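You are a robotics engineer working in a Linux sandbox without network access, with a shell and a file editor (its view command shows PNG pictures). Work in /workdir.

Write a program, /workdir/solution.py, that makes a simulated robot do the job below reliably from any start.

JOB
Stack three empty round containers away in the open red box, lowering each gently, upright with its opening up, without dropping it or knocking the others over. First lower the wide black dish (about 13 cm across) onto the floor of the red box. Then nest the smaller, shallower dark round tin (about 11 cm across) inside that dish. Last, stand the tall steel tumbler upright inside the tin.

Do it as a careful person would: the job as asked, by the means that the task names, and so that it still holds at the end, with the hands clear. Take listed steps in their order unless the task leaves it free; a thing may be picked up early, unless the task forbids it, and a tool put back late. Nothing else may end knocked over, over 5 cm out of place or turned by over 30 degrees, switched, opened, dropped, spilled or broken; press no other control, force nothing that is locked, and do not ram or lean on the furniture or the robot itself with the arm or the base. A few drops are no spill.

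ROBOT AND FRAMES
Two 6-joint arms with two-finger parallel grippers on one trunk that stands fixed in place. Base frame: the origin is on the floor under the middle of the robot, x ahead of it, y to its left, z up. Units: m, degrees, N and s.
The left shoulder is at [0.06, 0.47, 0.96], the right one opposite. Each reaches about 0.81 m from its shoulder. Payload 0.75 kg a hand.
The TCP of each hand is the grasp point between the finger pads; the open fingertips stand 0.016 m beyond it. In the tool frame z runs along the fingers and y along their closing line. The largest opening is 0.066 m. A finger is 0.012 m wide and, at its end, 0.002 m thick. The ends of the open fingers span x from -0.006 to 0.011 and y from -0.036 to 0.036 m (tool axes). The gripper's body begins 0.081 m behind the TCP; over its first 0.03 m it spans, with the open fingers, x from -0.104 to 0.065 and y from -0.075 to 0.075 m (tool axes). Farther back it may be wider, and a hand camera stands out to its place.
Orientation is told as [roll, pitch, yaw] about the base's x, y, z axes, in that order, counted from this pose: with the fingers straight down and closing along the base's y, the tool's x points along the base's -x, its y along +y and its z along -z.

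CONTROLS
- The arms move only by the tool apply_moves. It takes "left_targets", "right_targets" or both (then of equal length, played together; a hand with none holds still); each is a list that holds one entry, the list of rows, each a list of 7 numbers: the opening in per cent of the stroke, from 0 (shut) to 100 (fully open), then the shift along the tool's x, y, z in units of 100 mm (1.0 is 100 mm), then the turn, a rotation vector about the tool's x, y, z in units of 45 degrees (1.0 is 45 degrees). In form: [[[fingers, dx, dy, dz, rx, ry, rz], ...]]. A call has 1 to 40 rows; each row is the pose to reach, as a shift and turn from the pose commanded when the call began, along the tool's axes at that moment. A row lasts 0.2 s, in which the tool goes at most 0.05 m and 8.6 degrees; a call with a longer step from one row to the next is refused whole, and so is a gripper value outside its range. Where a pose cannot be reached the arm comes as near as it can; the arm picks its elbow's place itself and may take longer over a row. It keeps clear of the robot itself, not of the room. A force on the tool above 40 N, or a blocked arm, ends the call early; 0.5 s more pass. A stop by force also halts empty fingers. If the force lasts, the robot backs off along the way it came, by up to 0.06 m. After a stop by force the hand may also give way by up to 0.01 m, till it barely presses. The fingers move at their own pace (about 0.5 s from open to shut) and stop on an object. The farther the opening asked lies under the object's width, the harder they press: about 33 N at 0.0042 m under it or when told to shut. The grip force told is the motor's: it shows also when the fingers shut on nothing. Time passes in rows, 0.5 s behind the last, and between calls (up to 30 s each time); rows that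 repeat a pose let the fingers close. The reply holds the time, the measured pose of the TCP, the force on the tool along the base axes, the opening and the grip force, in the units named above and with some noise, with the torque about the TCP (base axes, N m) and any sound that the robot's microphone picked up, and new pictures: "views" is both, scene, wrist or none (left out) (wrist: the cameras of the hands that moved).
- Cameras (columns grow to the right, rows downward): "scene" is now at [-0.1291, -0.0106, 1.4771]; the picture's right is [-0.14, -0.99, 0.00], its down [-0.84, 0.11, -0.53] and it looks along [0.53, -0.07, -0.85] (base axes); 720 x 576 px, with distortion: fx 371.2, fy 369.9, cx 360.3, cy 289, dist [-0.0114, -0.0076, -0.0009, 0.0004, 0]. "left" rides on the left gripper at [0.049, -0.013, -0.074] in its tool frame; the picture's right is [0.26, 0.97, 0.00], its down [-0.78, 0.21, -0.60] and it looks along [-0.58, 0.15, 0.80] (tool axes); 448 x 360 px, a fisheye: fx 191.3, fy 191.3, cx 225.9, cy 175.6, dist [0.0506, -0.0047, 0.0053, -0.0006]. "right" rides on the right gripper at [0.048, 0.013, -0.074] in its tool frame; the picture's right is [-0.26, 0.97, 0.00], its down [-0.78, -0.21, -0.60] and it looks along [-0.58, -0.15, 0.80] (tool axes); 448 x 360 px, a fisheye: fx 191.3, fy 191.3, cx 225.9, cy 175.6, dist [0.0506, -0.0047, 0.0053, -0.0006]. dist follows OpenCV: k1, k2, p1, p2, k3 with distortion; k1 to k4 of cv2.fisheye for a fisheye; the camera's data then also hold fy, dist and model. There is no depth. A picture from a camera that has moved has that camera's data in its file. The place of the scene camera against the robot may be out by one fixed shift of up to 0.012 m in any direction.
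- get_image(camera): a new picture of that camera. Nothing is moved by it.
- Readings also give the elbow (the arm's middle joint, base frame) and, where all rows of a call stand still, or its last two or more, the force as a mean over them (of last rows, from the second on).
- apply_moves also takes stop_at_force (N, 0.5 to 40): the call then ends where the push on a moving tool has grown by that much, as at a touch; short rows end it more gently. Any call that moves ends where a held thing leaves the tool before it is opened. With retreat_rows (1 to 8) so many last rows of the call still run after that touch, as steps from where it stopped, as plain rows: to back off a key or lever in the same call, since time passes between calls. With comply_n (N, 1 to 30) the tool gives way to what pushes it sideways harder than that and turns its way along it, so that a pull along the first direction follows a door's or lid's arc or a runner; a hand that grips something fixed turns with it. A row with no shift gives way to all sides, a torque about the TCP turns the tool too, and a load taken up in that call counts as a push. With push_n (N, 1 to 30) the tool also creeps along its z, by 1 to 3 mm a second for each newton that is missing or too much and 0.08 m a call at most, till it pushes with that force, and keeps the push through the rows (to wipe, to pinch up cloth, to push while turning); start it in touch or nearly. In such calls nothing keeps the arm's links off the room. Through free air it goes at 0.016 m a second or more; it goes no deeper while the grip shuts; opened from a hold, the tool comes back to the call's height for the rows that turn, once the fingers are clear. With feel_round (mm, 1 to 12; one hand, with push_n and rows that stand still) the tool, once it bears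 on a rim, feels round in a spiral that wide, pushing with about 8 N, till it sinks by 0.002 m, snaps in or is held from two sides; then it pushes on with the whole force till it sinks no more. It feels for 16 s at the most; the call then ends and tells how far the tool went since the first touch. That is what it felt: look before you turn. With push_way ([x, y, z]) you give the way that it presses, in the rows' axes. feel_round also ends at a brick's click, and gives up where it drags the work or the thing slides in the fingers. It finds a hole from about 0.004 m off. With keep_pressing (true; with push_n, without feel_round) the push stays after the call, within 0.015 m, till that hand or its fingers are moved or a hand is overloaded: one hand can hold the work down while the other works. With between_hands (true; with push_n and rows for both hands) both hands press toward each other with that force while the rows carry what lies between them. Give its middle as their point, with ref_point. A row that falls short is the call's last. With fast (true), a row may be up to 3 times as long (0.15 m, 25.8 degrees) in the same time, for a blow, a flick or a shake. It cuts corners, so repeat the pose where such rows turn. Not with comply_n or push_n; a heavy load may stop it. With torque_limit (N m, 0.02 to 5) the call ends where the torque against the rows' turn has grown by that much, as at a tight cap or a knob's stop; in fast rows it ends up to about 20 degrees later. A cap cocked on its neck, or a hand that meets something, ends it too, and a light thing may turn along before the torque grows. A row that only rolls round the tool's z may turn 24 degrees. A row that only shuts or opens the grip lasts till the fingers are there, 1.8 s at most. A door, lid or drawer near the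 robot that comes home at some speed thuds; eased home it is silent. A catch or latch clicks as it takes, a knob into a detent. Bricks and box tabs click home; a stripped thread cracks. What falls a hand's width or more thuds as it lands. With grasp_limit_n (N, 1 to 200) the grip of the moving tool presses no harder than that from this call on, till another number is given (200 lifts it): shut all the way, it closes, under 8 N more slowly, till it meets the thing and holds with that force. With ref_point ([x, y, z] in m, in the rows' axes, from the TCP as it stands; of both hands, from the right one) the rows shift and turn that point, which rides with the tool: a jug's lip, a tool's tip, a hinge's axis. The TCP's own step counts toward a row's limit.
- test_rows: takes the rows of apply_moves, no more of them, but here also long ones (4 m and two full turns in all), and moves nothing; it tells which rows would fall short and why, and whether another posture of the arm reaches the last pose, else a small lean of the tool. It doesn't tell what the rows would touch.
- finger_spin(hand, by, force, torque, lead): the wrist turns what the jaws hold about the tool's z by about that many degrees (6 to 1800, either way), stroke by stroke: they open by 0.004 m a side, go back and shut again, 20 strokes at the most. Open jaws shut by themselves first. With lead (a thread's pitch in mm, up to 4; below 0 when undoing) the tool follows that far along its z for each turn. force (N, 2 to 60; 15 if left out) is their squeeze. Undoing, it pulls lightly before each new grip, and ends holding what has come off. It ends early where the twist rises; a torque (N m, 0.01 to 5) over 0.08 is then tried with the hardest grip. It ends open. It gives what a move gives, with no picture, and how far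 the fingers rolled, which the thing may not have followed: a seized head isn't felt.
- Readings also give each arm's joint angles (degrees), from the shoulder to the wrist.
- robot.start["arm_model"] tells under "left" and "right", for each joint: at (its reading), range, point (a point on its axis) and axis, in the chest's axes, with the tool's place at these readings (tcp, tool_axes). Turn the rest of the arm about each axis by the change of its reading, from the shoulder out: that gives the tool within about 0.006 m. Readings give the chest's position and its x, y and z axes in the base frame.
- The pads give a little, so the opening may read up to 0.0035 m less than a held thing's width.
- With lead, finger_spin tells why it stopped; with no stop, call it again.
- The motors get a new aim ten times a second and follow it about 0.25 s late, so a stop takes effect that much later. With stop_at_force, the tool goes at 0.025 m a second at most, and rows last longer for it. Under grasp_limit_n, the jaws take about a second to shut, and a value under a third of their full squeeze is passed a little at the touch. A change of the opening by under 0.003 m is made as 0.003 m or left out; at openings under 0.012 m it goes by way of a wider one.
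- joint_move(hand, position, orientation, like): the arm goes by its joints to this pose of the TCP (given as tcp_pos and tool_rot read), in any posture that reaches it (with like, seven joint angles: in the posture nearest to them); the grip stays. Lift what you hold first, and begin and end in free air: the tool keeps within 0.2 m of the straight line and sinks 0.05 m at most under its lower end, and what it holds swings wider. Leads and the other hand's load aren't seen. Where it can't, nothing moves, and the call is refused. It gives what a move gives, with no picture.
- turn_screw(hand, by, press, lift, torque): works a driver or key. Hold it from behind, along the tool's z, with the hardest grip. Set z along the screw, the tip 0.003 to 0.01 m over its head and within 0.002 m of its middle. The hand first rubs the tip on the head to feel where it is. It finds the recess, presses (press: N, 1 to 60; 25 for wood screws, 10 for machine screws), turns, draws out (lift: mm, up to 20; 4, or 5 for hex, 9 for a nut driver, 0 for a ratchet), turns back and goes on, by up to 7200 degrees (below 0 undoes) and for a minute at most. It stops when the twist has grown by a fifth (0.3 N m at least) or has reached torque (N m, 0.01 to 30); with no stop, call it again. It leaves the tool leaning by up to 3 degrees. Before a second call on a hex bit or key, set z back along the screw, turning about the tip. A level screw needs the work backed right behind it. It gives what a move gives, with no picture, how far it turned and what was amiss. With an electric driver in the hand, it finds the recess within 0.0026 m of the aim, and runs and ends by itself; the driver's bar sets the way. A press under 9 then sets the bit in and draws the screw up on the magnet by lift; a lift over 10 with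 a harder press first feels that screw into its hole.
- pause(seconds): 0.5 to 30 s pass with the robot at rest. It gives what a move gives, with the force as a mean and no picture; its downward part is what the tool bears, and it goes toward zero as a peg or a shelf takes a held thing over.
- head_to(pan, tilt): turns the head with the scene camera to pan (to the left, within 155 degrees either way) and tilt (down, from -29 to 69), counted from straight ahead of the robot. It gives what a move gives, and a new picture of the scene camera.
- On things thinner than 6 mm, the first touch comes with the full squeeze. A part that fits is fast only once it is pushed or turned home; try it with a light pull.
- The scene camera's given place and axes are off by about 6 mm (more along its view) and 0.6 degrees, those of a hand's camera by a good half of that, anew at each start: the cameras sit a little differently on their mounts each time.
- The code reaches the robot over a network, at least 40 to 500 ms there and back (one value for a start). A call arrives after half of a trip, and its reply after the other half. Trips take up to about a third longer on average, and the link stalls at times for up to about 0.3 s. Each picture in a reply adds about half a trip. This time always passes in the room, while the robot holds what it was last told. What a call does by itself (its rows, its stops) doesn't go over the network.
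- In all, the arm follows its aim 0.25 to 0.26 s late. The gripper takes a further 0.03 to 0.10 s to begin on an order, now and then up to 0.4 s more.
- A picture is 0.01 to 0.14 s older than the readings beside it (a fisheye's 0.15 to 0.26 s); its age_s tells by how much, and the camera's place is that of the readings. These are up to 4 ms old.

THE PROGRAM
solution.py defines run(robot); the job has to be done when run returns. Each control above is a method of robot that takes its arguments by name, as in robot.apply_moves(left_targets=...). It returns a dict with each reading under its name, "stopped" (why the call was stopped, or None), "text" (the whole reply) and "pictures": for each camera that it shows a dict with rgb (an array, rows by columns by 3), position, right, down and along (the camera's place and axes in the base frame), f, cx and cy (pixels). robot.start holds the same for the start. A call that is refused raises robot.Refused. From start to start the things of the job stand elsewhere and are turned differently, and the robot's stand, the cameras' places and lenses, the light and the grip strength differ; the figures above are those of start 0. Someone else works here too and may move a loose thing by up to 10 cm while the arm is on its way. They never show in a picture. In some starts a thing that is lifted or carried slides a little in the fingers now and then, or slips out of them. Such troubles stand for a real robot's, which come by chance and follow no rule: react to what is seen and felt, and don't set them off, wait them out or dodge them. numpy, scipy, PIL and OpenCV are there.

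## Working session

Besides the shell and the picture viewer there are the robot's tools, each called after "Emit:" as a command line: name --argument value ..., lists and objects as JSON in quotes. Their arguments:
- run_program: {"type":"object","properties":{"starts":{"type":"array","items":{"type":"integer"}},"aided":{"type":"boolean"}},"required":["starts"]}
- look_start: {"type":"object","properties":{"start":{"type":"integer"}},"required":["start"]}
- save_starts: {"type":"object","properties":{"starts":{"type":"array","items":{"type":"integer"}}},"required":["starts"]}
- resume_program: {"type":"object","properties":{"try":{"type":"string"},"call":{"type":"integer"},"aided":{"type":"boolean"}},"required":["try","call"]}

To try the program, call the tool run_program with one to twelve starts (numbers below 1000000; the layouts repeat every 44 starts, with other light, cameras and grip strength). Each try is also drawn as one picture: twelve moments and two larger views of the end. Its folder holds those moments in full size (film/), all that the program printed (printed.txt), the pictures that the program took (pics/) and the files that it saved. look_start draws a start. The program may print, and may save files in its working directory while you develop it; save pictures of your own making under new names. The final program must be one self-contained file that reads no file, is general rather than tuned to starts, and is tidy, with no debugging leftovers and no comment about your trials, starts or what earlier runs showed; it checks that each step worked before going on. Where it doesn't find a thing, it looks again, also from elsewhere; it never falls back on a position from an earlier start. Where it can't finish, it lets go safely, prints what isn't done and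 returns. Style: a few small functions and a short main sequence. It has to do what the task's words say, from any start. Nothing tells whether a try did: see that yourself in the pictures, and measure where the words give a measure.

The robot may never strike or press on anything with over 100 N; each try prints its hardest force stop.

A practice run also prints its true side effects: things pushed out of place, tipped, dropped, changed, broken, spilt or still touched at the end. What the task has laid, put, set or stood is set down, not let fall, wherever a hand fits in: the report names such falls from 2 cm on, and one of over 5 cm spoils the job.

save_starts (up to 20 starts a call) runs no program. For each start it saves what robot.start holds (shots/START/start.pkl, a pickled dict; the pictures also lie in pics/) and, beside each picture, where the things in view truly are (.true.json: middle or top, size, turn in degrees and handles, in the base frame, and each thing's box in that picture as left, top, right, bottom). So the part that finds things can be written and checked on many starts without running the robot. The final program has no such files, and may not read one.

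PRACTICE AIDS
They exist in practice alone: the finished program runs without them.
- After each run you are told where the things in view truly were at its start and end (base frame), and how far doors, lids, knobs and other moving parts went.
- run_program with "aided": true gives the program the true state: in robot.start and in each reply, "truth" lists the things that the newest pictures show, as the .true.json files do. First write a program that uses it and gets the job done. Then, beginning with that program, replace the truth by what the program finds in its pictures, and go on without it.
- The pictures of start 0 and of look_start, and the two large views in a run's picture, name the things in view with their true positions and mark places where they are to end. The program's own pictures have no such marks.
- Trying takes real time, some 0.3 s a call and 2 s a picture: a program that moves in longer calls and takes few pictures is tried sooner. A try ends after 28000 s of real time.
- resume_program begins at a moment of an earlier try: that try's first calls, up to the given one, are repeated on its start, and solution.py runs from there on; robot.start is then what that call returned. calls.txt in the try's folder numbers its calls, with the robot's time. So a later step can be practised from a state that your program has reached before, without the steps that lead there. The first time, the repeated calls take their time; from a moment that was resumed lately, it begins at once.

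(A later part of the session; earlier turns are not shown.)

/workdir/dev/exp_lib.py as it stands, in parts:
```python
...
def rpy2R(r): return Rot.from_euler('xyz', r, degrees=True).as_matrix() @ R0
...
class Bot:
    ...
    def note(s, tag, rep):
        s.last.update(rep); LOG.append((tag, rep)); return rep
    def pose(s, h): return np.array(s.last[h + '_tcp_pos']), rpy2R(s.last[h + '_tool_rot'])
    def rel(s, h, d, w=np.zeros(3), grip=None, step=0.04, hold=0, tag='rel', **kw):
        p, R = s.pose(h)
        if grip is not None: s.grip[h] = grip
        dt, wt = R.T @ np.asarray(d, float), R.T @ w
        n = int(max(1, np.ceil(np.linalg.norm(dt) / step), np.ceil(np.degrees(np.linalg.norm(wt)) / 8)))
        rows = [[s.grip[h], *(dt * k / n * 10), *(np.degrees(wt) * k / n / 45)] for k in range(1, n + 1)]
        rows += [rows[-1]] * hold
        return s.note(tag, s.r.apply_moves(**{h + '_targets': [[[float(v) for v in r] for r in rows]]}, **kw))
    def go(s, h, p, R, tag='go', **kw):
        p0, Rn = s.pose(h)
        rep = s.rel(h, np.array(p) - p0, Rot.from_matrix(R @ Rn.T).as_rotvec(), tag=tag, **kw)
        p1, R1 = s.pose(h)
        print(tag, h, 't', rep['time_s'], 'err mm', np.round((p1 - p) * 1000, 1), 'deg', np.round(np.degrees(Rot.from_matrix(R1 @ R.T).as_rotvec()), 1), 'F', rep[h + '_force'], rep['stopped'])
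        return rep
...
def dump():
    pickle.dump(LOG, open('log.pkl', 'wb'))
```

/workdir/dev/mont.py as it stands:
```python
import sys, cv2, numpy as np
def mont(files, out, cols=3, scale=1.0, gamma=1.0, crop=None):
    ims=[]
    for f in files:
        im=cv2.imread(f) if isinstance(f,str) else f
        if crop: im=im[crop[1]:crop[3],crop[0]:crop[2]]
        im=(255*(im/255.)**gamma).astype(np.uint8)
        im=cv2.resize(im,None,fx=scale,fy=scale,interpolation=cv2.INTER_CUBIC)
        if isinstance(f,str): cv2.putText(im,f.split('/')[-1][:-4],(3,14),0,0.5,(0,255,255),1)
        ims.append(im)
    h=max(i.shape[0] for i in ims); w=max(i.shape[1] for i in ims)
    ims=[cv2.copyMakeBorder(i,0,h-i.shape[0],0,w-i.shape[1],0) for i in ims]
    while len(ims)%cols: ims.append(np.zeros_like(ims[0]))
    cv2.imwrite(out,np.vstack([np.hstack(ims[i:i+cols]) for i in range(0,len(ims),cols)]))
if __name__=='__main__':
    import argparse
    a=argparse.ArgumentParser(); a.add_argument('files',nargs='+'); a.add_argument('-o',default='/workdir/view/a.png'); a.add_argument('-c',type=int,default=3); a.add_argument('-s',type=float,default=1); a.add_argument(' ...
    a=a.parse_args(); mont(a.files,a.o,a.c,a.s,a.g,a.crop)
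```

View /workdir/view/a.png

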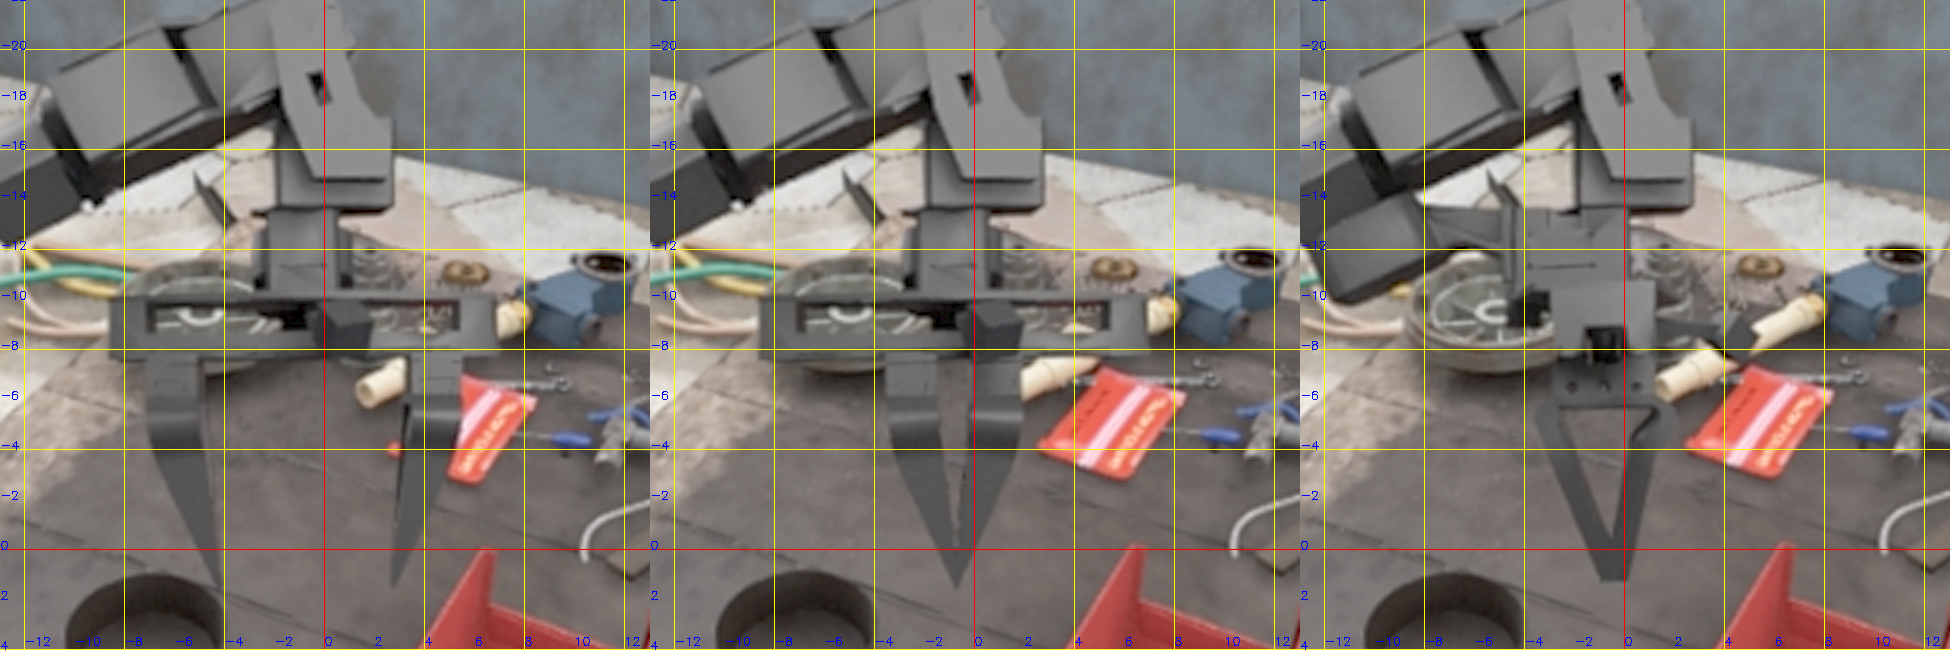

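```bash
cd /workdir/dev; cat > e3.py <<'EOF'
def run(robot):
    b = Bot(robot)
    def tr(name):
        for t in b.last['truth']:
            if t['name'] == name: return t
    def show(tag, h, *names):
        print('  ', tag, 'tcp', b.last[h + '_tcp_pos'], b.last[h + '_tool_rot'], 'F', b.last[h + '_force'], 'w', b.last[h + '_grip_width'], b.last[h + '_finger_force'], b.last['stopped'])
        for n in names:
            t = tr(n)
            if t: print('       ', n, t['centre'], 'tilt', t['tilt'], 'yaw', t['yaw'], t['foot_top_z'])
    D, B = 'black parts dish', 'scrap box'
    try:
        b.go('left', [0.3, 0.5, 1.1], rpy2R([0, 0, 0]))
        b.note('head', robot.head_to(pan=-20, tilt=50))
        d = np.array(tr(D)['centre']); box = np.array(tr(B)['centre']); yaw = tr(B)['yaw']
        ax = np.array([np.cos(np.radians(yaw - 90)), np.sin(np.radians(yaw - 90)), 0])
        R = rpy2R([0, 0, yaw]); g = d + ax * 0.065
        b.go('right', [g[0], g[1], 1.0], R)
        b.go('right', [g[0], g[1], 0.86], R, grip=60); b.go('right', [g[0], g[1], 0.83], R, views='both', hold=1)
        b.go('right', [g[0], g[1], 0.793], R, views='both', hold=1, step=0.02); show('down', 'right', D)
        b.rel('right', [0, 0, 0], grip=0, hold=4, views='both'); show('shut', 'right', D)
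        b.rel('right', [0, 0, 0.06], hold=1, views='both', step=0.02); show('lift', 'right', D)
        b.go('right', [g[0], g[1], 0.95], R, views='both', hold=1, step=0.02); show('lift', 'right', D)
        g = box + ax * 0.05
        b.go('right', [g[0], g[1], 0.95], R, views='both', hold=1, step=0.03); show('over', 'right', D, B)
        for z in (0.94, 0.93, 0.91, 0.89, 0.87, 0.85, 0.83, 0.815, 0.805, 0.80, 0.795, 0.79):
            e = box - ax * 0.015 - np.array(tr(D)['centre']); p = b.pose('right')[0]
            b.go('right', [p[0] + e[0], p[1] + e[1], z], R, views='both', hold=1, step=0.01); show('z%.3f' % z, 'right', D, B)
        b.rel('right', [0, 0, 0], grip=20, hold=3, views='both'); show('open', 'right', D, B)
        b.rel('right', [0, 0, 0.08], hold=1, views='both', step=0.02); show('up', 'right', D, B)
        b.rel('right', [0, 0, 0.08], hold=1, views='both', step=0.02); show('up', 'right', D, B)
    finally:
        dump()
EOF
cat exp_lib.py e3.py > ../solution.py
```

```text
(no output)
```

Emit:
run_program --starts '[0]' --aided true

```text
start 0: the program ran to its end; ended at 59 s after 25 calls; force stops 0; side effects: none; picture: runs/006_start0/film.png
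truly, at the start (base frame, m): black parts dish middle [0.447, -0.464, 0.773], turned 55.0 degrees; scrap box middle [0.46, -0.154, 0.812], turned 93.0 degrees; round tin middle [0.423, 0.045, 0.766], turned 24.0 degrees; steel tumbler middle [0.49, 0.258, 0.807], turned -177.0 degrees
truly, at the end (base frame, m): black parts dish middle [0.44, -0.155, 0.777], turned 61.0 degrees; scrap box middle [0.46, -0.154, 0.813], turned 93.0 degrees; round tin middle [0.423, 0.045, 0.766], turned 24.0 degrees; steel tumbler middle [0.49, 0.258, 0.807], turned -177.0 degrees; teal wire middle [0.764, 0.017, 0.813]; wooden packing stick middle [0.812, -0.097, 0.756], turned -157.0 degrees; green screwdriver middle [0.771, -0.045, 0.76], turned -180.0 degrees; grey cable middle [0.83, -0.134, 0.754]; grey cooler motor middle [0.798, 0.056, 0.809], turned 93.0 degrees; 10 mm black nut middle [0.892, -0.226, 0.752], turned -178.0 degrees; cooler motor shaft middle [0.793, 0.157, 0.81], turned to -0.0 degrees (shut 0.0, open 360.0); small blue screwdriver middle [0.907, -0.255, 0.754], turned -101.0 degrees
truly, parts that move: cooler motor shaft turns from 0 (shut) to 360 (open) degrees: -0 at the start, -0 to -0 on the way, -0 at the end
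ack parts dish [0.445, -0.156, 0.797] tilt 13 yaw 60.0 [0.754, 0.841]
        scrap box [0.46, -0.154, 0.812] tilt 0 yaw 93.0 [0.75, 0.875]
go right t 42.7 err mm [0.6 0.6 3. ] deg [ 0.  -0.2  0.2] F [2.8, 0.4, 6.8] None
   z0.815 tcp [0.5047, -0.1464, 0.818] [-0.2, 0.0, 93.2] F [2.8, 0.4, 6.8] w 0.0035 33.0 None
        black parts dish [0.446, -0.154, 0.786] tilt 12 yaw 60.0 [0.744, 0.828]
        scrap box [0.46, -0.154, 0.813] tilt 0 yaw 93.0 [0.75, 0.875]
go right t 44.7 err mm [2.7 1.4 3.3] deg [ 0.4 -0.6  0.1] F [6.3, 4.3, 9.1] None
   z0.805 tcp [0.5064, -0.1458, 0.8083] [-0.6, -0.4, 93.1] F [6.3, 4.3, 9.1] w 0.0043 33.0 None
        black parts dish [0.446, -0.155, 0.782] tilt 7 yaw 60.0 [0.748, 0.816]
        scrap box [0.46, -0.154, 0.813] tilt 0 yaw 93.0 [0.75, 0.875]
go right t 46.8 err mm [-0.9 -1.5  0.3] deg [ 0.2  0.1 -0.3] F [0.6, -0.8, 9.7] None
   z0.800 tcp [0.5045, -0.1471, 0.8003] [0.1, -0.2, 92.7] F [0.6, -0.8, 9.7] w 0.0052 33.0 None
        black parts dish [0.443, -0.155, 0.779] tilt 3 yaw 60.0 [0.752, 0.806]
        scrap box [0.46, -0.154, 0.813] tilt 0 yaw 93.0 [0.75, 0.875]
go right t 48.5 err mm [-2.2 -0.9  0.2] deg [-0.   0.4 -0.2] F [-13.1, -9.4, 11.1] None
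   z0.795 tcp [0.5043, -0.1478, 0.7952] [0.4, 0.0, 92.8] F [-13.1, -9.4, 11.1] w 0.0058 32.7 None
        black parts dish [0.442, -0.156, 0.777] tilt 0 yaw 60.0 [0.754, 0.8]
        scrap box [0.46, -0.154, 0.813] tilt 0 yaw 93.0 [0.75, 0.875]
go right t 50.3 err mm [-0.1  1.3  4.9] deg [0.1 0.  0.2] F [-20.5, -15.4, 15.3] None
   z0.790 tcp [0.5072, -0.1453, 0.7949] [0.0, -0.1, 93.2] F [-20.5, -15.4, 15.3] w 0.0061 32.8 None
        black parts dish [0.445, -0.155, 0.777] tilt 0 yaw 61.0 [0.754, 0.8]
        scrap box [0.46, -0.154, 0.813] tilt 0 yaw 93.0 [0.75, 0.875]
   open tcp [0.5074, -0.1451, 0.7949] [-0.1, -0.1, 93.3] F [8.2, 4.8, 0.4] w 0.013 0.1 None
        black parts dish [0.445, -0.155, 0.777] tilt 0 yaw 61.0 [0.754, 0.8]
        scrap box [0.46, -0.154, 0.813] tilt 0 yaw 93.0 [0.75, 0.875]
   up tcp [0.5021, -0.1495, 0.8356] [2.4, 1.9, 93.3] F [-3.1, -3.0, -8.6] w 0.013 0.0 None
        black parts dish [0.44, -0.155, 0.777] tilt 0 yaw 61.0 [0.754, 0.8]
        scrap box [0.46, -0.154, 0.813] tilt 0 yaw 93.0 [0.75, 0.875]
   up tcp [0.5021, -0.1486, 0.9162] [2.4, 1.9, 93.3] F [-1.5, -1.7, -8.3] w 0.013 0.0 None
        black parts dish [0.44, -0.155, 0.777] tilt 0 yaw 61.0 [0.754, 0.8]
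        scrap box [0.46, -0.154, 0.813] tilt 0 yaw 93.0 [0.75, 0.875]
```

```bash
cd /workdir; grep -v "scrap box" runs/006_start0/printed.txt | grep -v "^go" | head -28 | cut -c1-130; ls runs/006_start0/pics/*right.png | tr '\n' ' '
```

```text
   down tcp [0.5125, -0.4602, 0.7921] [0.1, 0.2, 93.0] F [1.6, -0.3, 5.9] w 0.04 0.1 None
        black parts dish [0.447, -0.464, 0.773] tilt 0 yaw 55.0 [0.75, 0.796]
   shut tcp [0.5121, -0.459, 0.791] [0.0, 0.0, 92.7] F [7.6, 0.2, 8.0] w 0.0061 32.8 None
        black parts dish [0.45, -0.467, 0.773] tilt 0 yaw 58.0 [0.75, 0.796]
   lift tcp [0.5042, -0.4607, 0.8296] [2.5, -0.1, 93.0] F [-2.3, -0.4, -10.5] w 0.0035 33.1 None
        black parts dish [0.445, -0.469, 0.8] tilt 11 yaw 60.0 [0.76, 0.84]
   lift tcp [0.5133, -0.4608, 0.9519] [0.2, 0.2, 92.9] F [-2.5, 0.4, -10.6] w 0.0035 32.6 None
        black parts dish [0.455, -0.469, 0.92] tilt 13 yaw 60.0 [0.877, 0.963]
   over tcp [0.5093, -0.1534, 0.9641] [-2.1, 0.8, 93.2] F [-24.1, -18.9, -9.6] w 0.0035 32.8 None
        black parts dish [0.452, -0.161, 0.929] tilt 15 yaw 60.0 [0.883, 0.975]
   z0.940 tcp [0.5058, -0.1463, 0.9419] [-0.6, 0.0, 92.8] F [-15.1, -11.1, -4.3] w 0.0035 33.1 None
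        black parts dish [0.447, -0.153, 0.908] tilt 14 yaw 60.0 [0.864, 0.953]
   z0.930 tcp [0.5026, -0.1468, 0.93] [0.2, 0.2, 93.0] F [7.1, 3.7, 4.3] w 0.0035 33.0 None
        black parts dish [0.443, -0.154, 0.897] tilt 13 yaw 60.0 [0.854, 0.94]
   z0.910 tcp [0.504, -0.1463, 0.9136] [-0.2, -0.4, 93.1] F [3.3, 3.1, 3.5] w 0.0035 32.9 None
        black parts dish [0.445, -0.153, 0.88] tilt 13 yaw 60.0 [0.836, 0.924]
   z0.890 tcp [0.5049, -0.1479, 0.8887] [0.1, -0.1, 93.2] F [6.1, 4.4, 4.6] w 0.0035 32.7 None
        black parts dish [0.446, -0.155, 0.856] tilt 13 yaw 60.0 [0.812, 0.899]
   z0.870 tcp [0.5048, -0.1484, 0.8694] [0.0, 0.0, 93.0] F [4.2, 2.8, 4.1] w 0.0035 32.9 None
        black parts dish [0.446, -0.156, 0.836] tilt 13 yaw 60.0 [0.793, 0.88]
   z0.850 tcp [0.5036, -0.1482, 0.8504] [0.0, 0.0, 92.7] F [5.4, 2.9, 4.5] w 0.0035 33.1 None
        black parts dish [0.445, -0.155, 0.817] tilt 13 yaw 59.0 [0.774, 0.861]
   z0.830 tcp [0.5041, -0.1482, 0.8307] [0.0, 0.1, 93.1] F [5.3, 4.0, 4.4] w 0.0035 33.1 None
        black parts dish [0.445, -0.156, 0.797] tilt 13 yaw 60.0 [0.754, 0.841]
   z0.815 tcp [0.5047, -0.1464, 0.818] [-0.2, 0.0, 93.2] F [2.8, 0.4, 6.8] w 0.0035 33.0 None
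        black parts dish [0.446, -0.154, 0.786] tilt 12 yaw 60.0 [0.744, 0.828]
   z0.805 tcp [0.5064, -0.1458, 0.8083] [-0.6, -0.4, 93.1] F [6.3, 4.3, 9.1] w 0.0043 33.0 None
        black parts dish [0.446, -0.155, 0.782] tilt 7 yaw 60.0 [0.748, 0.816]
runs/006_start0/pics/000_right.png runs/006_start0/pics/006_right.png runs/006_start0/pics/007_right.png runs/006_start0/pics/008_right.png runs/006_start0/pics/009_right.png runs/006_start0/pics/010_right.png runs/006_start0/pics/011_right.png runs/006_start0/pics/012_right.png runs/006_start0/pics/013_right.png runs/006_start0/pics/014_right.png runs/006_start0/pics/015_right.png runs/006_start0/pics/016_right.png runs/006_start0/pics/017_right.png runs/006_start0/pics/018_right.png runs/006_start0/pics/019_right.png runs/006_start0/pics/020_right.png runs/006_start0/pics/021_right.png runs/006_start0/pics/022_right.png runs/006_start0/pics/023_right.png runs/006_start0/pics/024_right.png runs/006_start0/pics/025_right.png runs/006_start0/pics/026_right.png 
```

```bash
cd /workdir; P=runs/006_start0/pics; python3 dev/mont.py $P/00[789]_right.png $P/01[0247]_right.png $P/02[13]_right.png -c 3 -s 1.2 -g 0.7;  python3 dev/mont.py $P/01[0247]_scene.png $P/02[13]_scene.png -c 3 -s 2 -g 0.7 --crop 200 120 480 350 -o view/b.png
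```

```text
(no output)
```

View /workdir/view/a.png

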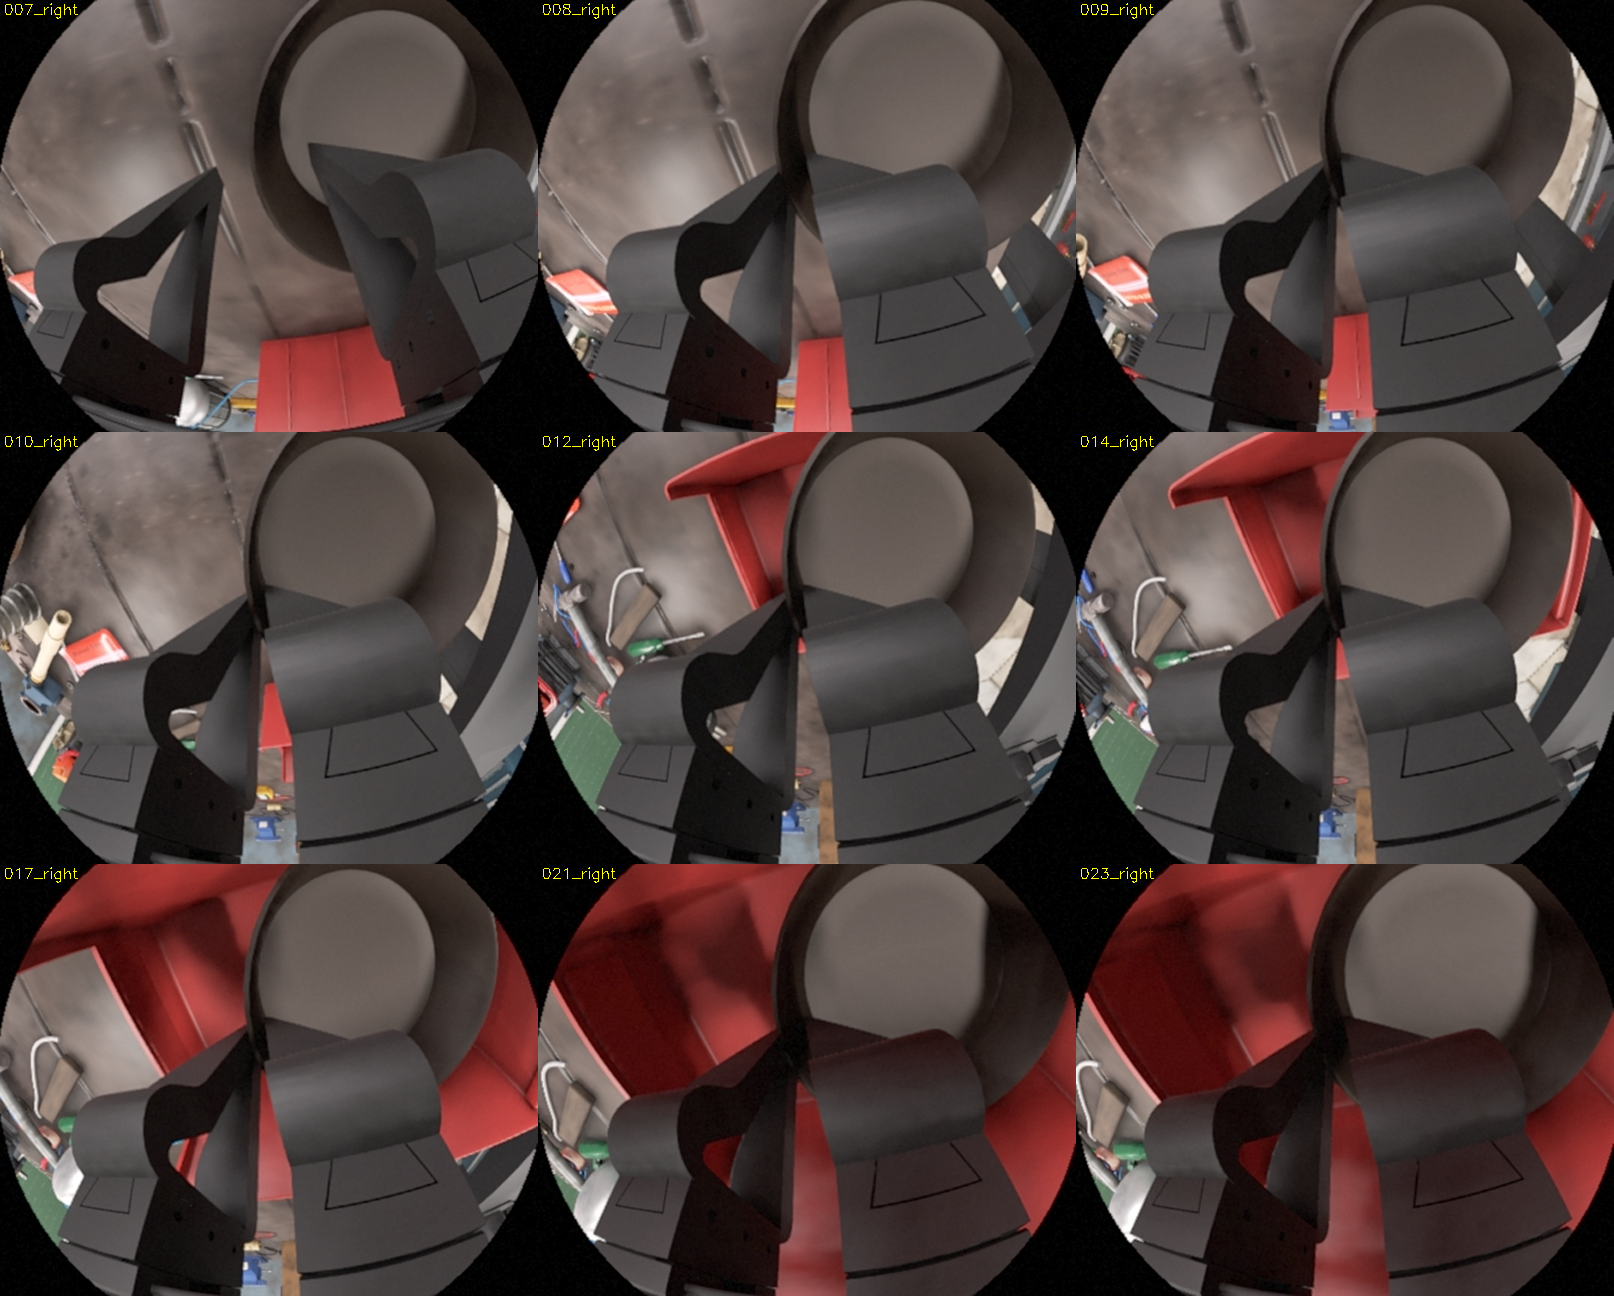

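View /workdir/view/b.png

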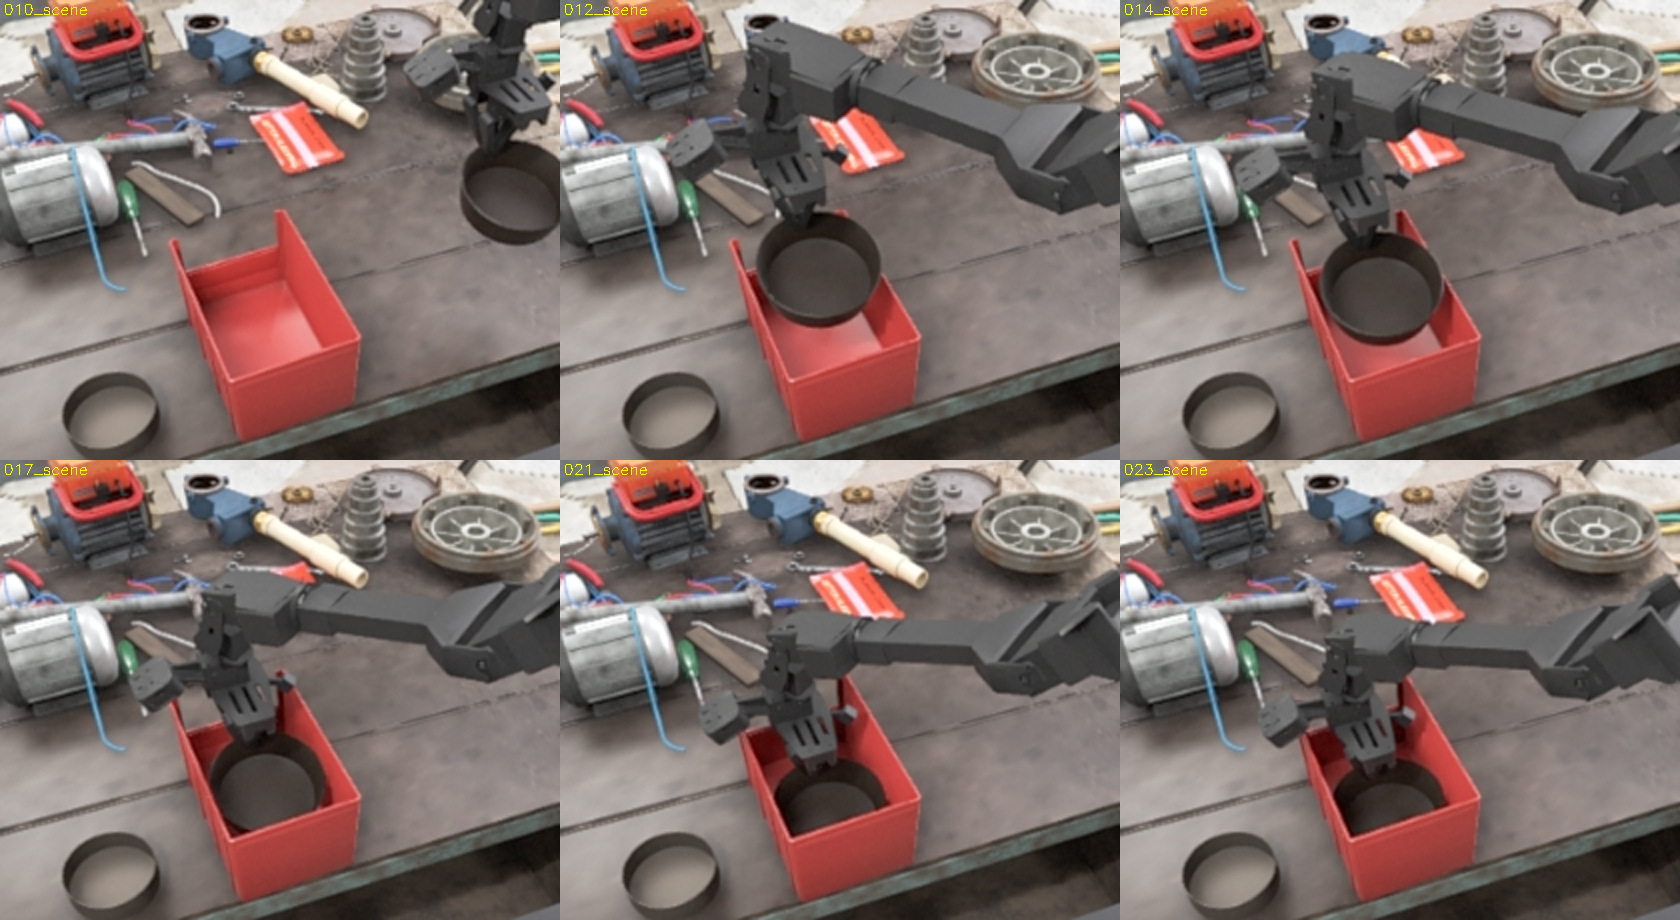

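```bash
cd /workdir/dev; cat > exp_lib.py <<'EOF'
import pickle, numpy as np, cv2
from scipy.spatial.transform import Rotation as Rot
R0 = np.diag([-1., 1., -1.])
def rpy2R(r): return Rot.from_euler('xyz', r, degrees=True).as_matrix() @ R0
def R2rpy(R): return Rot.from_matrix(R @ R0).as_euler('xyz', degrees=True)
def rv(ax, deg): return Rot.from_rotvec(np.array(ax) * np.radians(deg)).as_matrix()
LOG = []
class Bot:
    def __init__(s, robot):
        s.r = robot; s.last = dict(robot.start); s.grip = {'left': 100, 'right': 100}; s.cmd = {}
        LOG.append(('start', robot.start))
    def note(s, tag, rep):
        rep = dict(rep); rep['cmd'] = dict(s.cmd); s.last.update(rep); LOG.append((tag, rep)); return rep
    def pose(s, h): return np.array(s.last[h + '_tcp_pos']), rpy2R(s.last[h + '_tool_rot'])
    def jm(s, h, p, R):
        rep = s.r.joint_move(hand=h, position=[float(v) for v in p], orientation=[float(v) for v in R2rpy(R)])
        s.cmd[h] = (np.array(p, float), R); return s.note('jm', rep)
    def to(s, h, p, R, grip=None, step=0.04, hold=0, tag='to', **kw):
        p0, Rc = s.cmd[h]
        if grip is not None: s.grip[h] = grip
        dt, wt = Rc.T @ (np.array(p) - p0), Rot.from_matrix(Rc.T @ R).as_rotvec()
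        n = int(max(1, np.ceil(np.linalg.norm(dt) / step), np.ceil(np.degrees(np.linalg.norm(wt)) / 8)))
        rows = [[s.grip[h], *(dt * k / n * 10), *(np.degrees(wt) * k / n / 45)] for k in range(1, n + 1)]
        rows += [rows[-1]] * hold
        rep = s.r.apply_moves(**{h + '_targets': [[[float(v) for v in r] for r in rows]]}, **kw)
        s.cmd[h] = (np.array(p, float), R)
        return s.note(tag, rep)
    def go(s, h, p, R, **kw):
        pm, Rm = s.pose(h); pc, Rc = s.cmd[h]
        return s.to(h, pc + np.array(p) - pm, R @ Rm.T @ Rc, **kw)
    def stay(s, h, **kw): return s.to(h, *s.cmd[h], **kw)
    def pic(s, cam, tag): return s.note(tag, s.r.get_image(camera=cam))
    def tr(s, name):
        for t in s.last['truth']:
            if t['name'] == name: return t
    def show(s, tag, h, *names):
        L = s.last
        print(tag, 'tcp', L[h + '_tcp_pos'], L[h + '_tool_rot'], 'F', L[h + '_force'], 'w', L[h + '_grip_width'], L[h + '_finger_force'], L['stopped'], *[(n[-4:], s.tr(n)['centre'], 'tilt', s.tr(n)['tilt']) for n in names if s.tr(n)])
def dump():
    pickle.dump(LOG, open('log.pkl', 'wb'))
D, B, T, U = 'black parts dish', 'scrap box', 'round tin', 'steel tumbler'
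EOF
cat > e4.py <<'EOF'
def run(robot):
    b = Bot(robot)
    try:
        b.jm('left', [0.3, 0.4, 1.05], rpy2R([0, 0, 0])); b.jm('right', [0.3, -0.5, 1.05], rpy2R([0, 0, 0]))
        b.note('head', robot.head_to(pan=10, tilt=50))
        for h, name, r, top, tests in (('left', T, 0.053, 0.782, [(0.012, 0, 0), (0.02, 0, 0), (0.018, 10, 0), (0.018, 5, -40)]),
                                       ('left', U, 0.036, 0.864, [(0.02, 0, 0), (0.03, 0, 0), (0.025, 7, -40)]),
                                       ('right', D, 0.065, 0.796, [(0.014, 10, 0), (0.03, 10, 0), (0.022, 10, -30)])):
            for depth, lean, tilt in tests:
                b.pic('scene', 'look')
                c = np.array(b.tr(name)['centre'])
                sgn = 1 if h == 'left' else -1
                out = np.array([0, sgn, 0.])
                R = rv([1, 0, 0], -sgn * lean) @ rv([0, 1, 0], tilt) @ rpy2R([0, 0, 0])
                tip = c + out * r; tip[2] = top - depth
                p = tip - R[:, 2] * 0.016
                b.to(h, p + [0, 0, 0.13], R, grip=50); b.go(h, p + [0, 0, 0.07], R); b.go(h, p + [0, 0, 0.04], R, views='both', tag='hover')
                b.go(h, p, R, step=0.02, hold=1, views='both', tag='down')
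                print('---', name, depth, lean, tilt); b.show('down', h, name)
                b.stay(h, grip=0, hold=4, views='both', tag='shut'); b.show('shut', h, name)
                pc, Rc = b.cmd[h]
                b.go(h, p + [0, 0, 0.06], R, step=0.02); b.go(h, p + [0, 0, 0.07], R, step=0.02, hold=1, views='both', tag='lift'); b.show('lift', h, name)
                b.to(h, pc, Rc, step=0.01, hold=1, views='both', tag='back'); b.show('back', h, name)
                b.stay(h, grip=50, hold=3)
                b.to(h, p + [0, 0, 0.13], R)
            b.to(h, [0.3, 0.45 * sgn, 1.05], rpy2R([0, 0, 0]))
    finally:
        dump()
EOF
cat exp_lib.py e4.py > ../solution.py
```

```text
(no output)
```

Emit:
run_program --starts '[8]' --aided true

```text
start 8: the program ran to its end; ended at 173 s after 116 calls; force stops 0; side effects: tumbler is still touched; picture: runs/007_start8/film.png
truly, at the start (base frame, m): black parts dish middle [0.526, -0.293, 0.773], turned 176.0 degrees; scrap box middle [0.405, 0.029, 0.812], turned -104.0 degrees; round tin middle [0.386, 0.229, 0.766], turned -50.0 degrees; steel tumbler middle [0.498, 0.381, 0.807], turned 32.0 degrees
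truly, at the end (base frame, m): black parts dish middle [0.52, -0.309, 0.773], turned -177.0 degrees; scrap box middle [0.405, 0.029, 0.812], turned -104.0 degrees; round tin middle [0.459, 0.207, 0.766], turned -59.0 degrees; steel tumbler middle [0.503, 0.411, 0.81], turned 29.0 degrees; scorched capacitor middle [0.668, 0.502, 0.766], turned 180.0 degrees; black test probe middle [0.68, 0.372, 0.756], turned 180.0 degrees; red test probe middle [0.68, 0.348, 0.756], turned 180.0 degrees; black probe lead middle [0.741, 0.401, 0.752]; red probe lead middle [0.743, 0.402, 0.752]; yellow tester middle [0.71, 0.285, 0.766], turned 90.0 degrees; tester dial middle [0.724, 0.285, 0.788], turned to 0.0 degrees (shut 0.0, open 110.0); test lead middle [0.749, 0.66, 0.754]; test lead plug middle [0.878, 0.535, 0.757], turned 90.0 degrees; steel drift tube middle [0.756, 0.131, 0.758], turned 114.0 degrees; cooler motor shaft middle [0.743, 0.107, 0.81], turned to -0.0 degrees (shut 0.0, open 360.0); steel drift tube middle [0.778, 0.145, 0.758], turned 110.0 degrees
truly, parts that move: tester dial turns from 0 (shut) to 110 (open) degrees: 0 at the start, 0 to 0 on the way, 0 at the end; cooler motor shaft turns from 0 (shut) to 360 (open) degrees: -0 at the start, -0 to -0 on the way, -0 at the end
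-2.6, 0.6, -10.6] w 0.0022 33.2 None ('bler', [0.499, 0.394, 0.874], 'tilt', 3)
back tcp [0.4988, 0.4258, 0.8537] [0.2, -0.9, -0.2] F [6.7, 0.8, 9.9] w 0.0022 33.2 None ('bler', [0.497, 0.394, 0.808], 'tilt', 3)
--- steel tumbler 0.025 7 -40
down tcp [0.4898, 0.4402, 0.8505] [-8.5, -39.7, 5.8] F [1.6, -2.1, 1.5] w 0.0333 0.0 None ('bler', [0.494, 0.402, 0.809], 'tilt', 6)
shut tcp [0.4896, 0.4384, 0.8501] [-9.3, -39.5, 6.7] F [0.8, -2.7, 5.0] w 0.0061 32.9 None ('bler', [0.492, 0.406, 0.811], 'tilt', 11)
lift tcp [0.4876, 0.4335, 0.9187] [-8.2, -39.5, 4.6] F [-0.3, -1.1, -10.9] w 0.0043 33.1 None ('bler', [0.494, 0.403, 0.875], 'tilt', 10)
back tcp [0.4899, 0.4402, 0.8541] [-9.0, -40.2, 6.3] F [-0.8, -0.7, 4.4] w 0.0043 32.6 None ('bler', [0.499, 0.411, 0.811], 'tilt', 11)
--- black parts dish 0.014 10 0
down tcp [0.5265, -0.362, 0.7957] [9.8, 0.0, 0.0] F [0.4, 1.1, 6.0] w 0.033 0.1 None ('dish', [0.526, -0.293, 0.773], 'tilt', 0)
shut tcp [0.5266, -0.3618, 0.7955] [10.0, 0.0, -0.3] F [-0.7, 1.1, 7.0] w 0.0024 32.9 None ('dish', [0.524, -0.297, 0.773], 'tilt', 0)
lift tcp [0.5272, -0.3599, 0.8675] [10.0, 0.2, 0.1] F [0.0, -0.5, -11.2] w 0.0022 32.8 None ('dish', [0.524, -0.296, 0.842], 'tilt', 2)
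back tcp [0.5274, -0.3618, 0.7957] [10.0, 0.1, 0.0] F [-2.1, -1.2, 8.1] w 0.0024 32.8 None ('dish', [0.524, -0.297, 0.773], 'tilt', 0)
--- black parts dish 0.03 10 0
down tcp [0.5213, -0.3636, 0.7772] [10.1, 0.9, 0.2] F [-12.9, -2.8, 4.7] w 0.0334 0.0 None ('dish', [0.524, -0.297, 0.773], 'tilt', 0)
shut tcp [0.5215, -0.3628, 0.777] [10.2, 0.9, 0.3] F [-12.4, -3.1, 4.5] w 0.0024 33.4 None ('dish', [0.524, -0.302, 0.773], 'tilt', 0)
lift tcp [0.5261, -0.3631, 0.8518] [10.1, 0.3, 0.4] F [0.6, 0.5, -11.5] w 0.0022 32.8 None ('dish', [0.529, -0.303, 0.846], 'tilt', 2)
back tcp [0.521, -0.3623, 0.779] [10.3, 0.6, 0.2] F [-4.6, -2.4, 5.5] w 0.0022 33.1 None ('dish', [0.524, -0.302, 0.774], 'tilt', 1)
--- black parts dish 0.022 10 -30
down tcp [0.5148, -0.3706, 0.7871] [11.5, -29.3, -6.1] F [2.0, -2.1, 4.6] w 0.0333 0.1 None ('dish', [0.524, -0.302, 0.773], 'tilt', 0)
shut tcp [0.5151, -0.3702, 0.787] [11.5, -29.6, -5.8] F [2.0, -1.5, 6.7] w 0.0032 33.2 None ('dish', [0.52, -0.309, 0.775], 'tilt', 3)
lift tcp [0.5175, -0.3687, 0.8563] [11.4, -29.4, -5.5] F [-0.3, -0.4, -13.6] w 0.0032 32.7 None ('dish', [0.522, -0.306, 0.844], 'tilt', 3)
back tcp [0.5149, -0.371, 0.7871] [11.0, -29.3, -5.5] F [-0.4, -2.0, 7.0] w 0.0032 32.4 None ('dish', [0.52, -0.31, 0.774], 'tilt', 2)
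```

```bash
cd /workdir; head -30 runs/007_start8/printed.txt | cut -c1-170
```

```text
--- round tin 0.012 0 0
down tcp [0.385, 0.2837, 0.7867] [-0.1, 0.1, 0.1] F [3.3, -1.9, 6.4] w 0.033 0.0 None (' tin', [0.471, 0.199, 0.766], 'tilt', 0)
shut tcp [0.3845, 0.2847, 0.7854] [0.2, 0.0, 0.1] F [4.5, -2.0, 5.6] w 0.0 26.4 None (' tin', [0.471, 0.199, 0.766], 'tilt', 0)
lift tcp [0.3857, 0.2809, 0.8556] [-0.1, 0.0, -0.2] F [-1.6, 1.7, -10.8] w 0.0 26.2 None (' tin', [0.471, 0.199, 0.766], 'tilt', 0)
back tcp [0.3862, 0.2843, 0.7894] [0.1, -0.2, -0.3] F [1.7, -0.9, 7.3] w 0.0 26.0 None (' tin', [0.471, 0.199, 0.766], 'tilt', 0)
--- round tin 0.02 0 0
down tcp [0.4697, 0.2538, 0.7771] [0.2, 0.1, 0.0] F [-1.1, 1.0, 5.1] w 0.033 0.1 None (' tin', [0.471, 0.199, 0.766], 'tilt', 0)
shut tcp [0.47, 0.2535, 0.7766] [0.0, 0.0, 0.1] F [4.1, -2.3, 6.2] w 0.0019 33.0 None (' tin', [0.469, 0.203, 0.767], 'tilt', 1)
lift tcp [0.4729, 0.252, 0.8465] [0.3, 0.3, 0.1] F [-2.4, 2.4, -10.2] w 0.0019 33.0 None (' tin', [0.471, 0.201, 0.837], 'tilt', 1)
back tcp [0.4702, 0.2528, 0.7774] [-0.1, 0.0, 0.1] F [-4.4, 1.7, 2.9] w 0.0019 33.2 None (' tin', [0.469, 0.202, 0.768], 'tilt', 2)
--- round tin 0.018 10 0
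down tcp [0.4788, 0.2499, 0.8065] [-11.4, -3.5, -0.3] F [-17.7, 3.2, 33.2] w 0.0329 0.0 None (' tin', [0.469, 0.202, 0.766], 'tilt', 0)
shut tcp [0.479, 0.2491, 0.8065] [-11.6, -3.5, -0.5] F [-12.7, -1.0, 32.5] w 0.0 26.0 None (' tin', [0.469, 0.202, 0.766], 'tilt', 0)
lift tcp [0.4654, 0.2626, 0.831] [-9.0, 2.6, 0.4] F [-2.7, -0.1, -9.7] w 0.0 26.0 None (' tin', [0.469, 0.202, 0.766], 'tilt', 0)
back tcp [0.4814, 0.2459, 0.8061] [-11.6, -3.4, 0.0] F [-8.3, -3.4, 33.3] w 0.0 25.9 None (' tin', [0.469, 0.202, 0.766], 'tilt', 0)
--- round tin 0.018 5 -40
down tcp [0.4555, 0.2554, 0.7729] [-6.5, -39.5, 3.7] F [-8.8, 4.6, 10.6] w 0.0331 0.7 None (' tin', [0.466, 0.205, 0.77], 'tilt', 5)
shut tcp [0.4573, 0.2568, 0.7731] [-6.0, -39.8, 3.3] F [-7.8, 4.9, 8.4] w 0.0034 33.2 None (' tin', [0.459, 0.215, 0.774], 'tilt', 9)
lift tcp [0.4573, 0.2559, 0.8467] [-7.0, -39.6, 4.8] F [3.2, -3.6, -8.2] w 0.0034 33.6 None (' tin', [0.459, 0.213, 0.848], 'tilt', 10)
back tcp [0.4584, 0.2549, 0.7733] [-6.7, -40.0, 3.8] F [-0.2, -0.1, 7.7] w 0.0034 33.4 None (' tin', [0.46, 0.213, 0.775], 'tilt', 10)
--- steel tumbler 0.02 0 0
down tcp [0.5019, 0.4185, 0.8594] [0.0, 0.1, -0.2] F [3.2, -1.0, 6.2] w 0.0334 0.0 None ('bler', [0.501, 0.383, 0.807], 'tilt', 0)
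shut tcp [0.5017, 0.4173, 0.8585] [-0.1, -0.1, 0.0] F [6.9, -0.7, 9.0] w 0.0024 32.9 None ('bler', [0.499, 0.383, 0.807], 'tilt', 0)
lift tcp [0.5012, 0.4182, 0.9309] [0.1, 0.1, -0.2] F [-0.8, -0.1, -11.3] w 0.0021 33.4 None ('bler', [0.498, 0.386, 0.878], 'tilt', 3)
back tcp [0.5009, 0.4182, 0.8611] [0.0, -0.1, -0.2] F [4.0, 1.2, 8.9] w 0.0021 33.0 None ('bler', [0.498, 0.386, 0.808], 'tilt', 3)
--- steel tumbler 0.03 0 0
down tcp [0.4997, 0.4251, 0.8517] [-0.2, -0.8, 0.1] F [0.6, 0.4, 5.5] w 0.0331 0.1 None ('bler', [0.499, 0.389, 0.807], 'tilt', 0)
shut tcp [0.4996, 0.4233, 0.8511] [-0.5, -0.6, 0.3] F [-3.6, -0.7, 4.7] w 0.0025 33.1 None ('bler', [0.498, 0.39, 0.807], 'tilt', 0)
lift tcp [0.5015, 0.4255, 0.9195] [0.4, 0.2, -0.2] F [-2.6, 0.6, -10.6] w 0.0022 33.2 None ('bler', [0.499, 0.394, 0.874], 'tilt', 3)
back tcp [0.4988, 0.4258, 0.8537] [0.2, -0.9, -0.2] F [6.7, 0.8, 9.9] w 0.0022 33.2 None ('bler', [0.497, 0.394, 0.808], 'tilt', 3)
```

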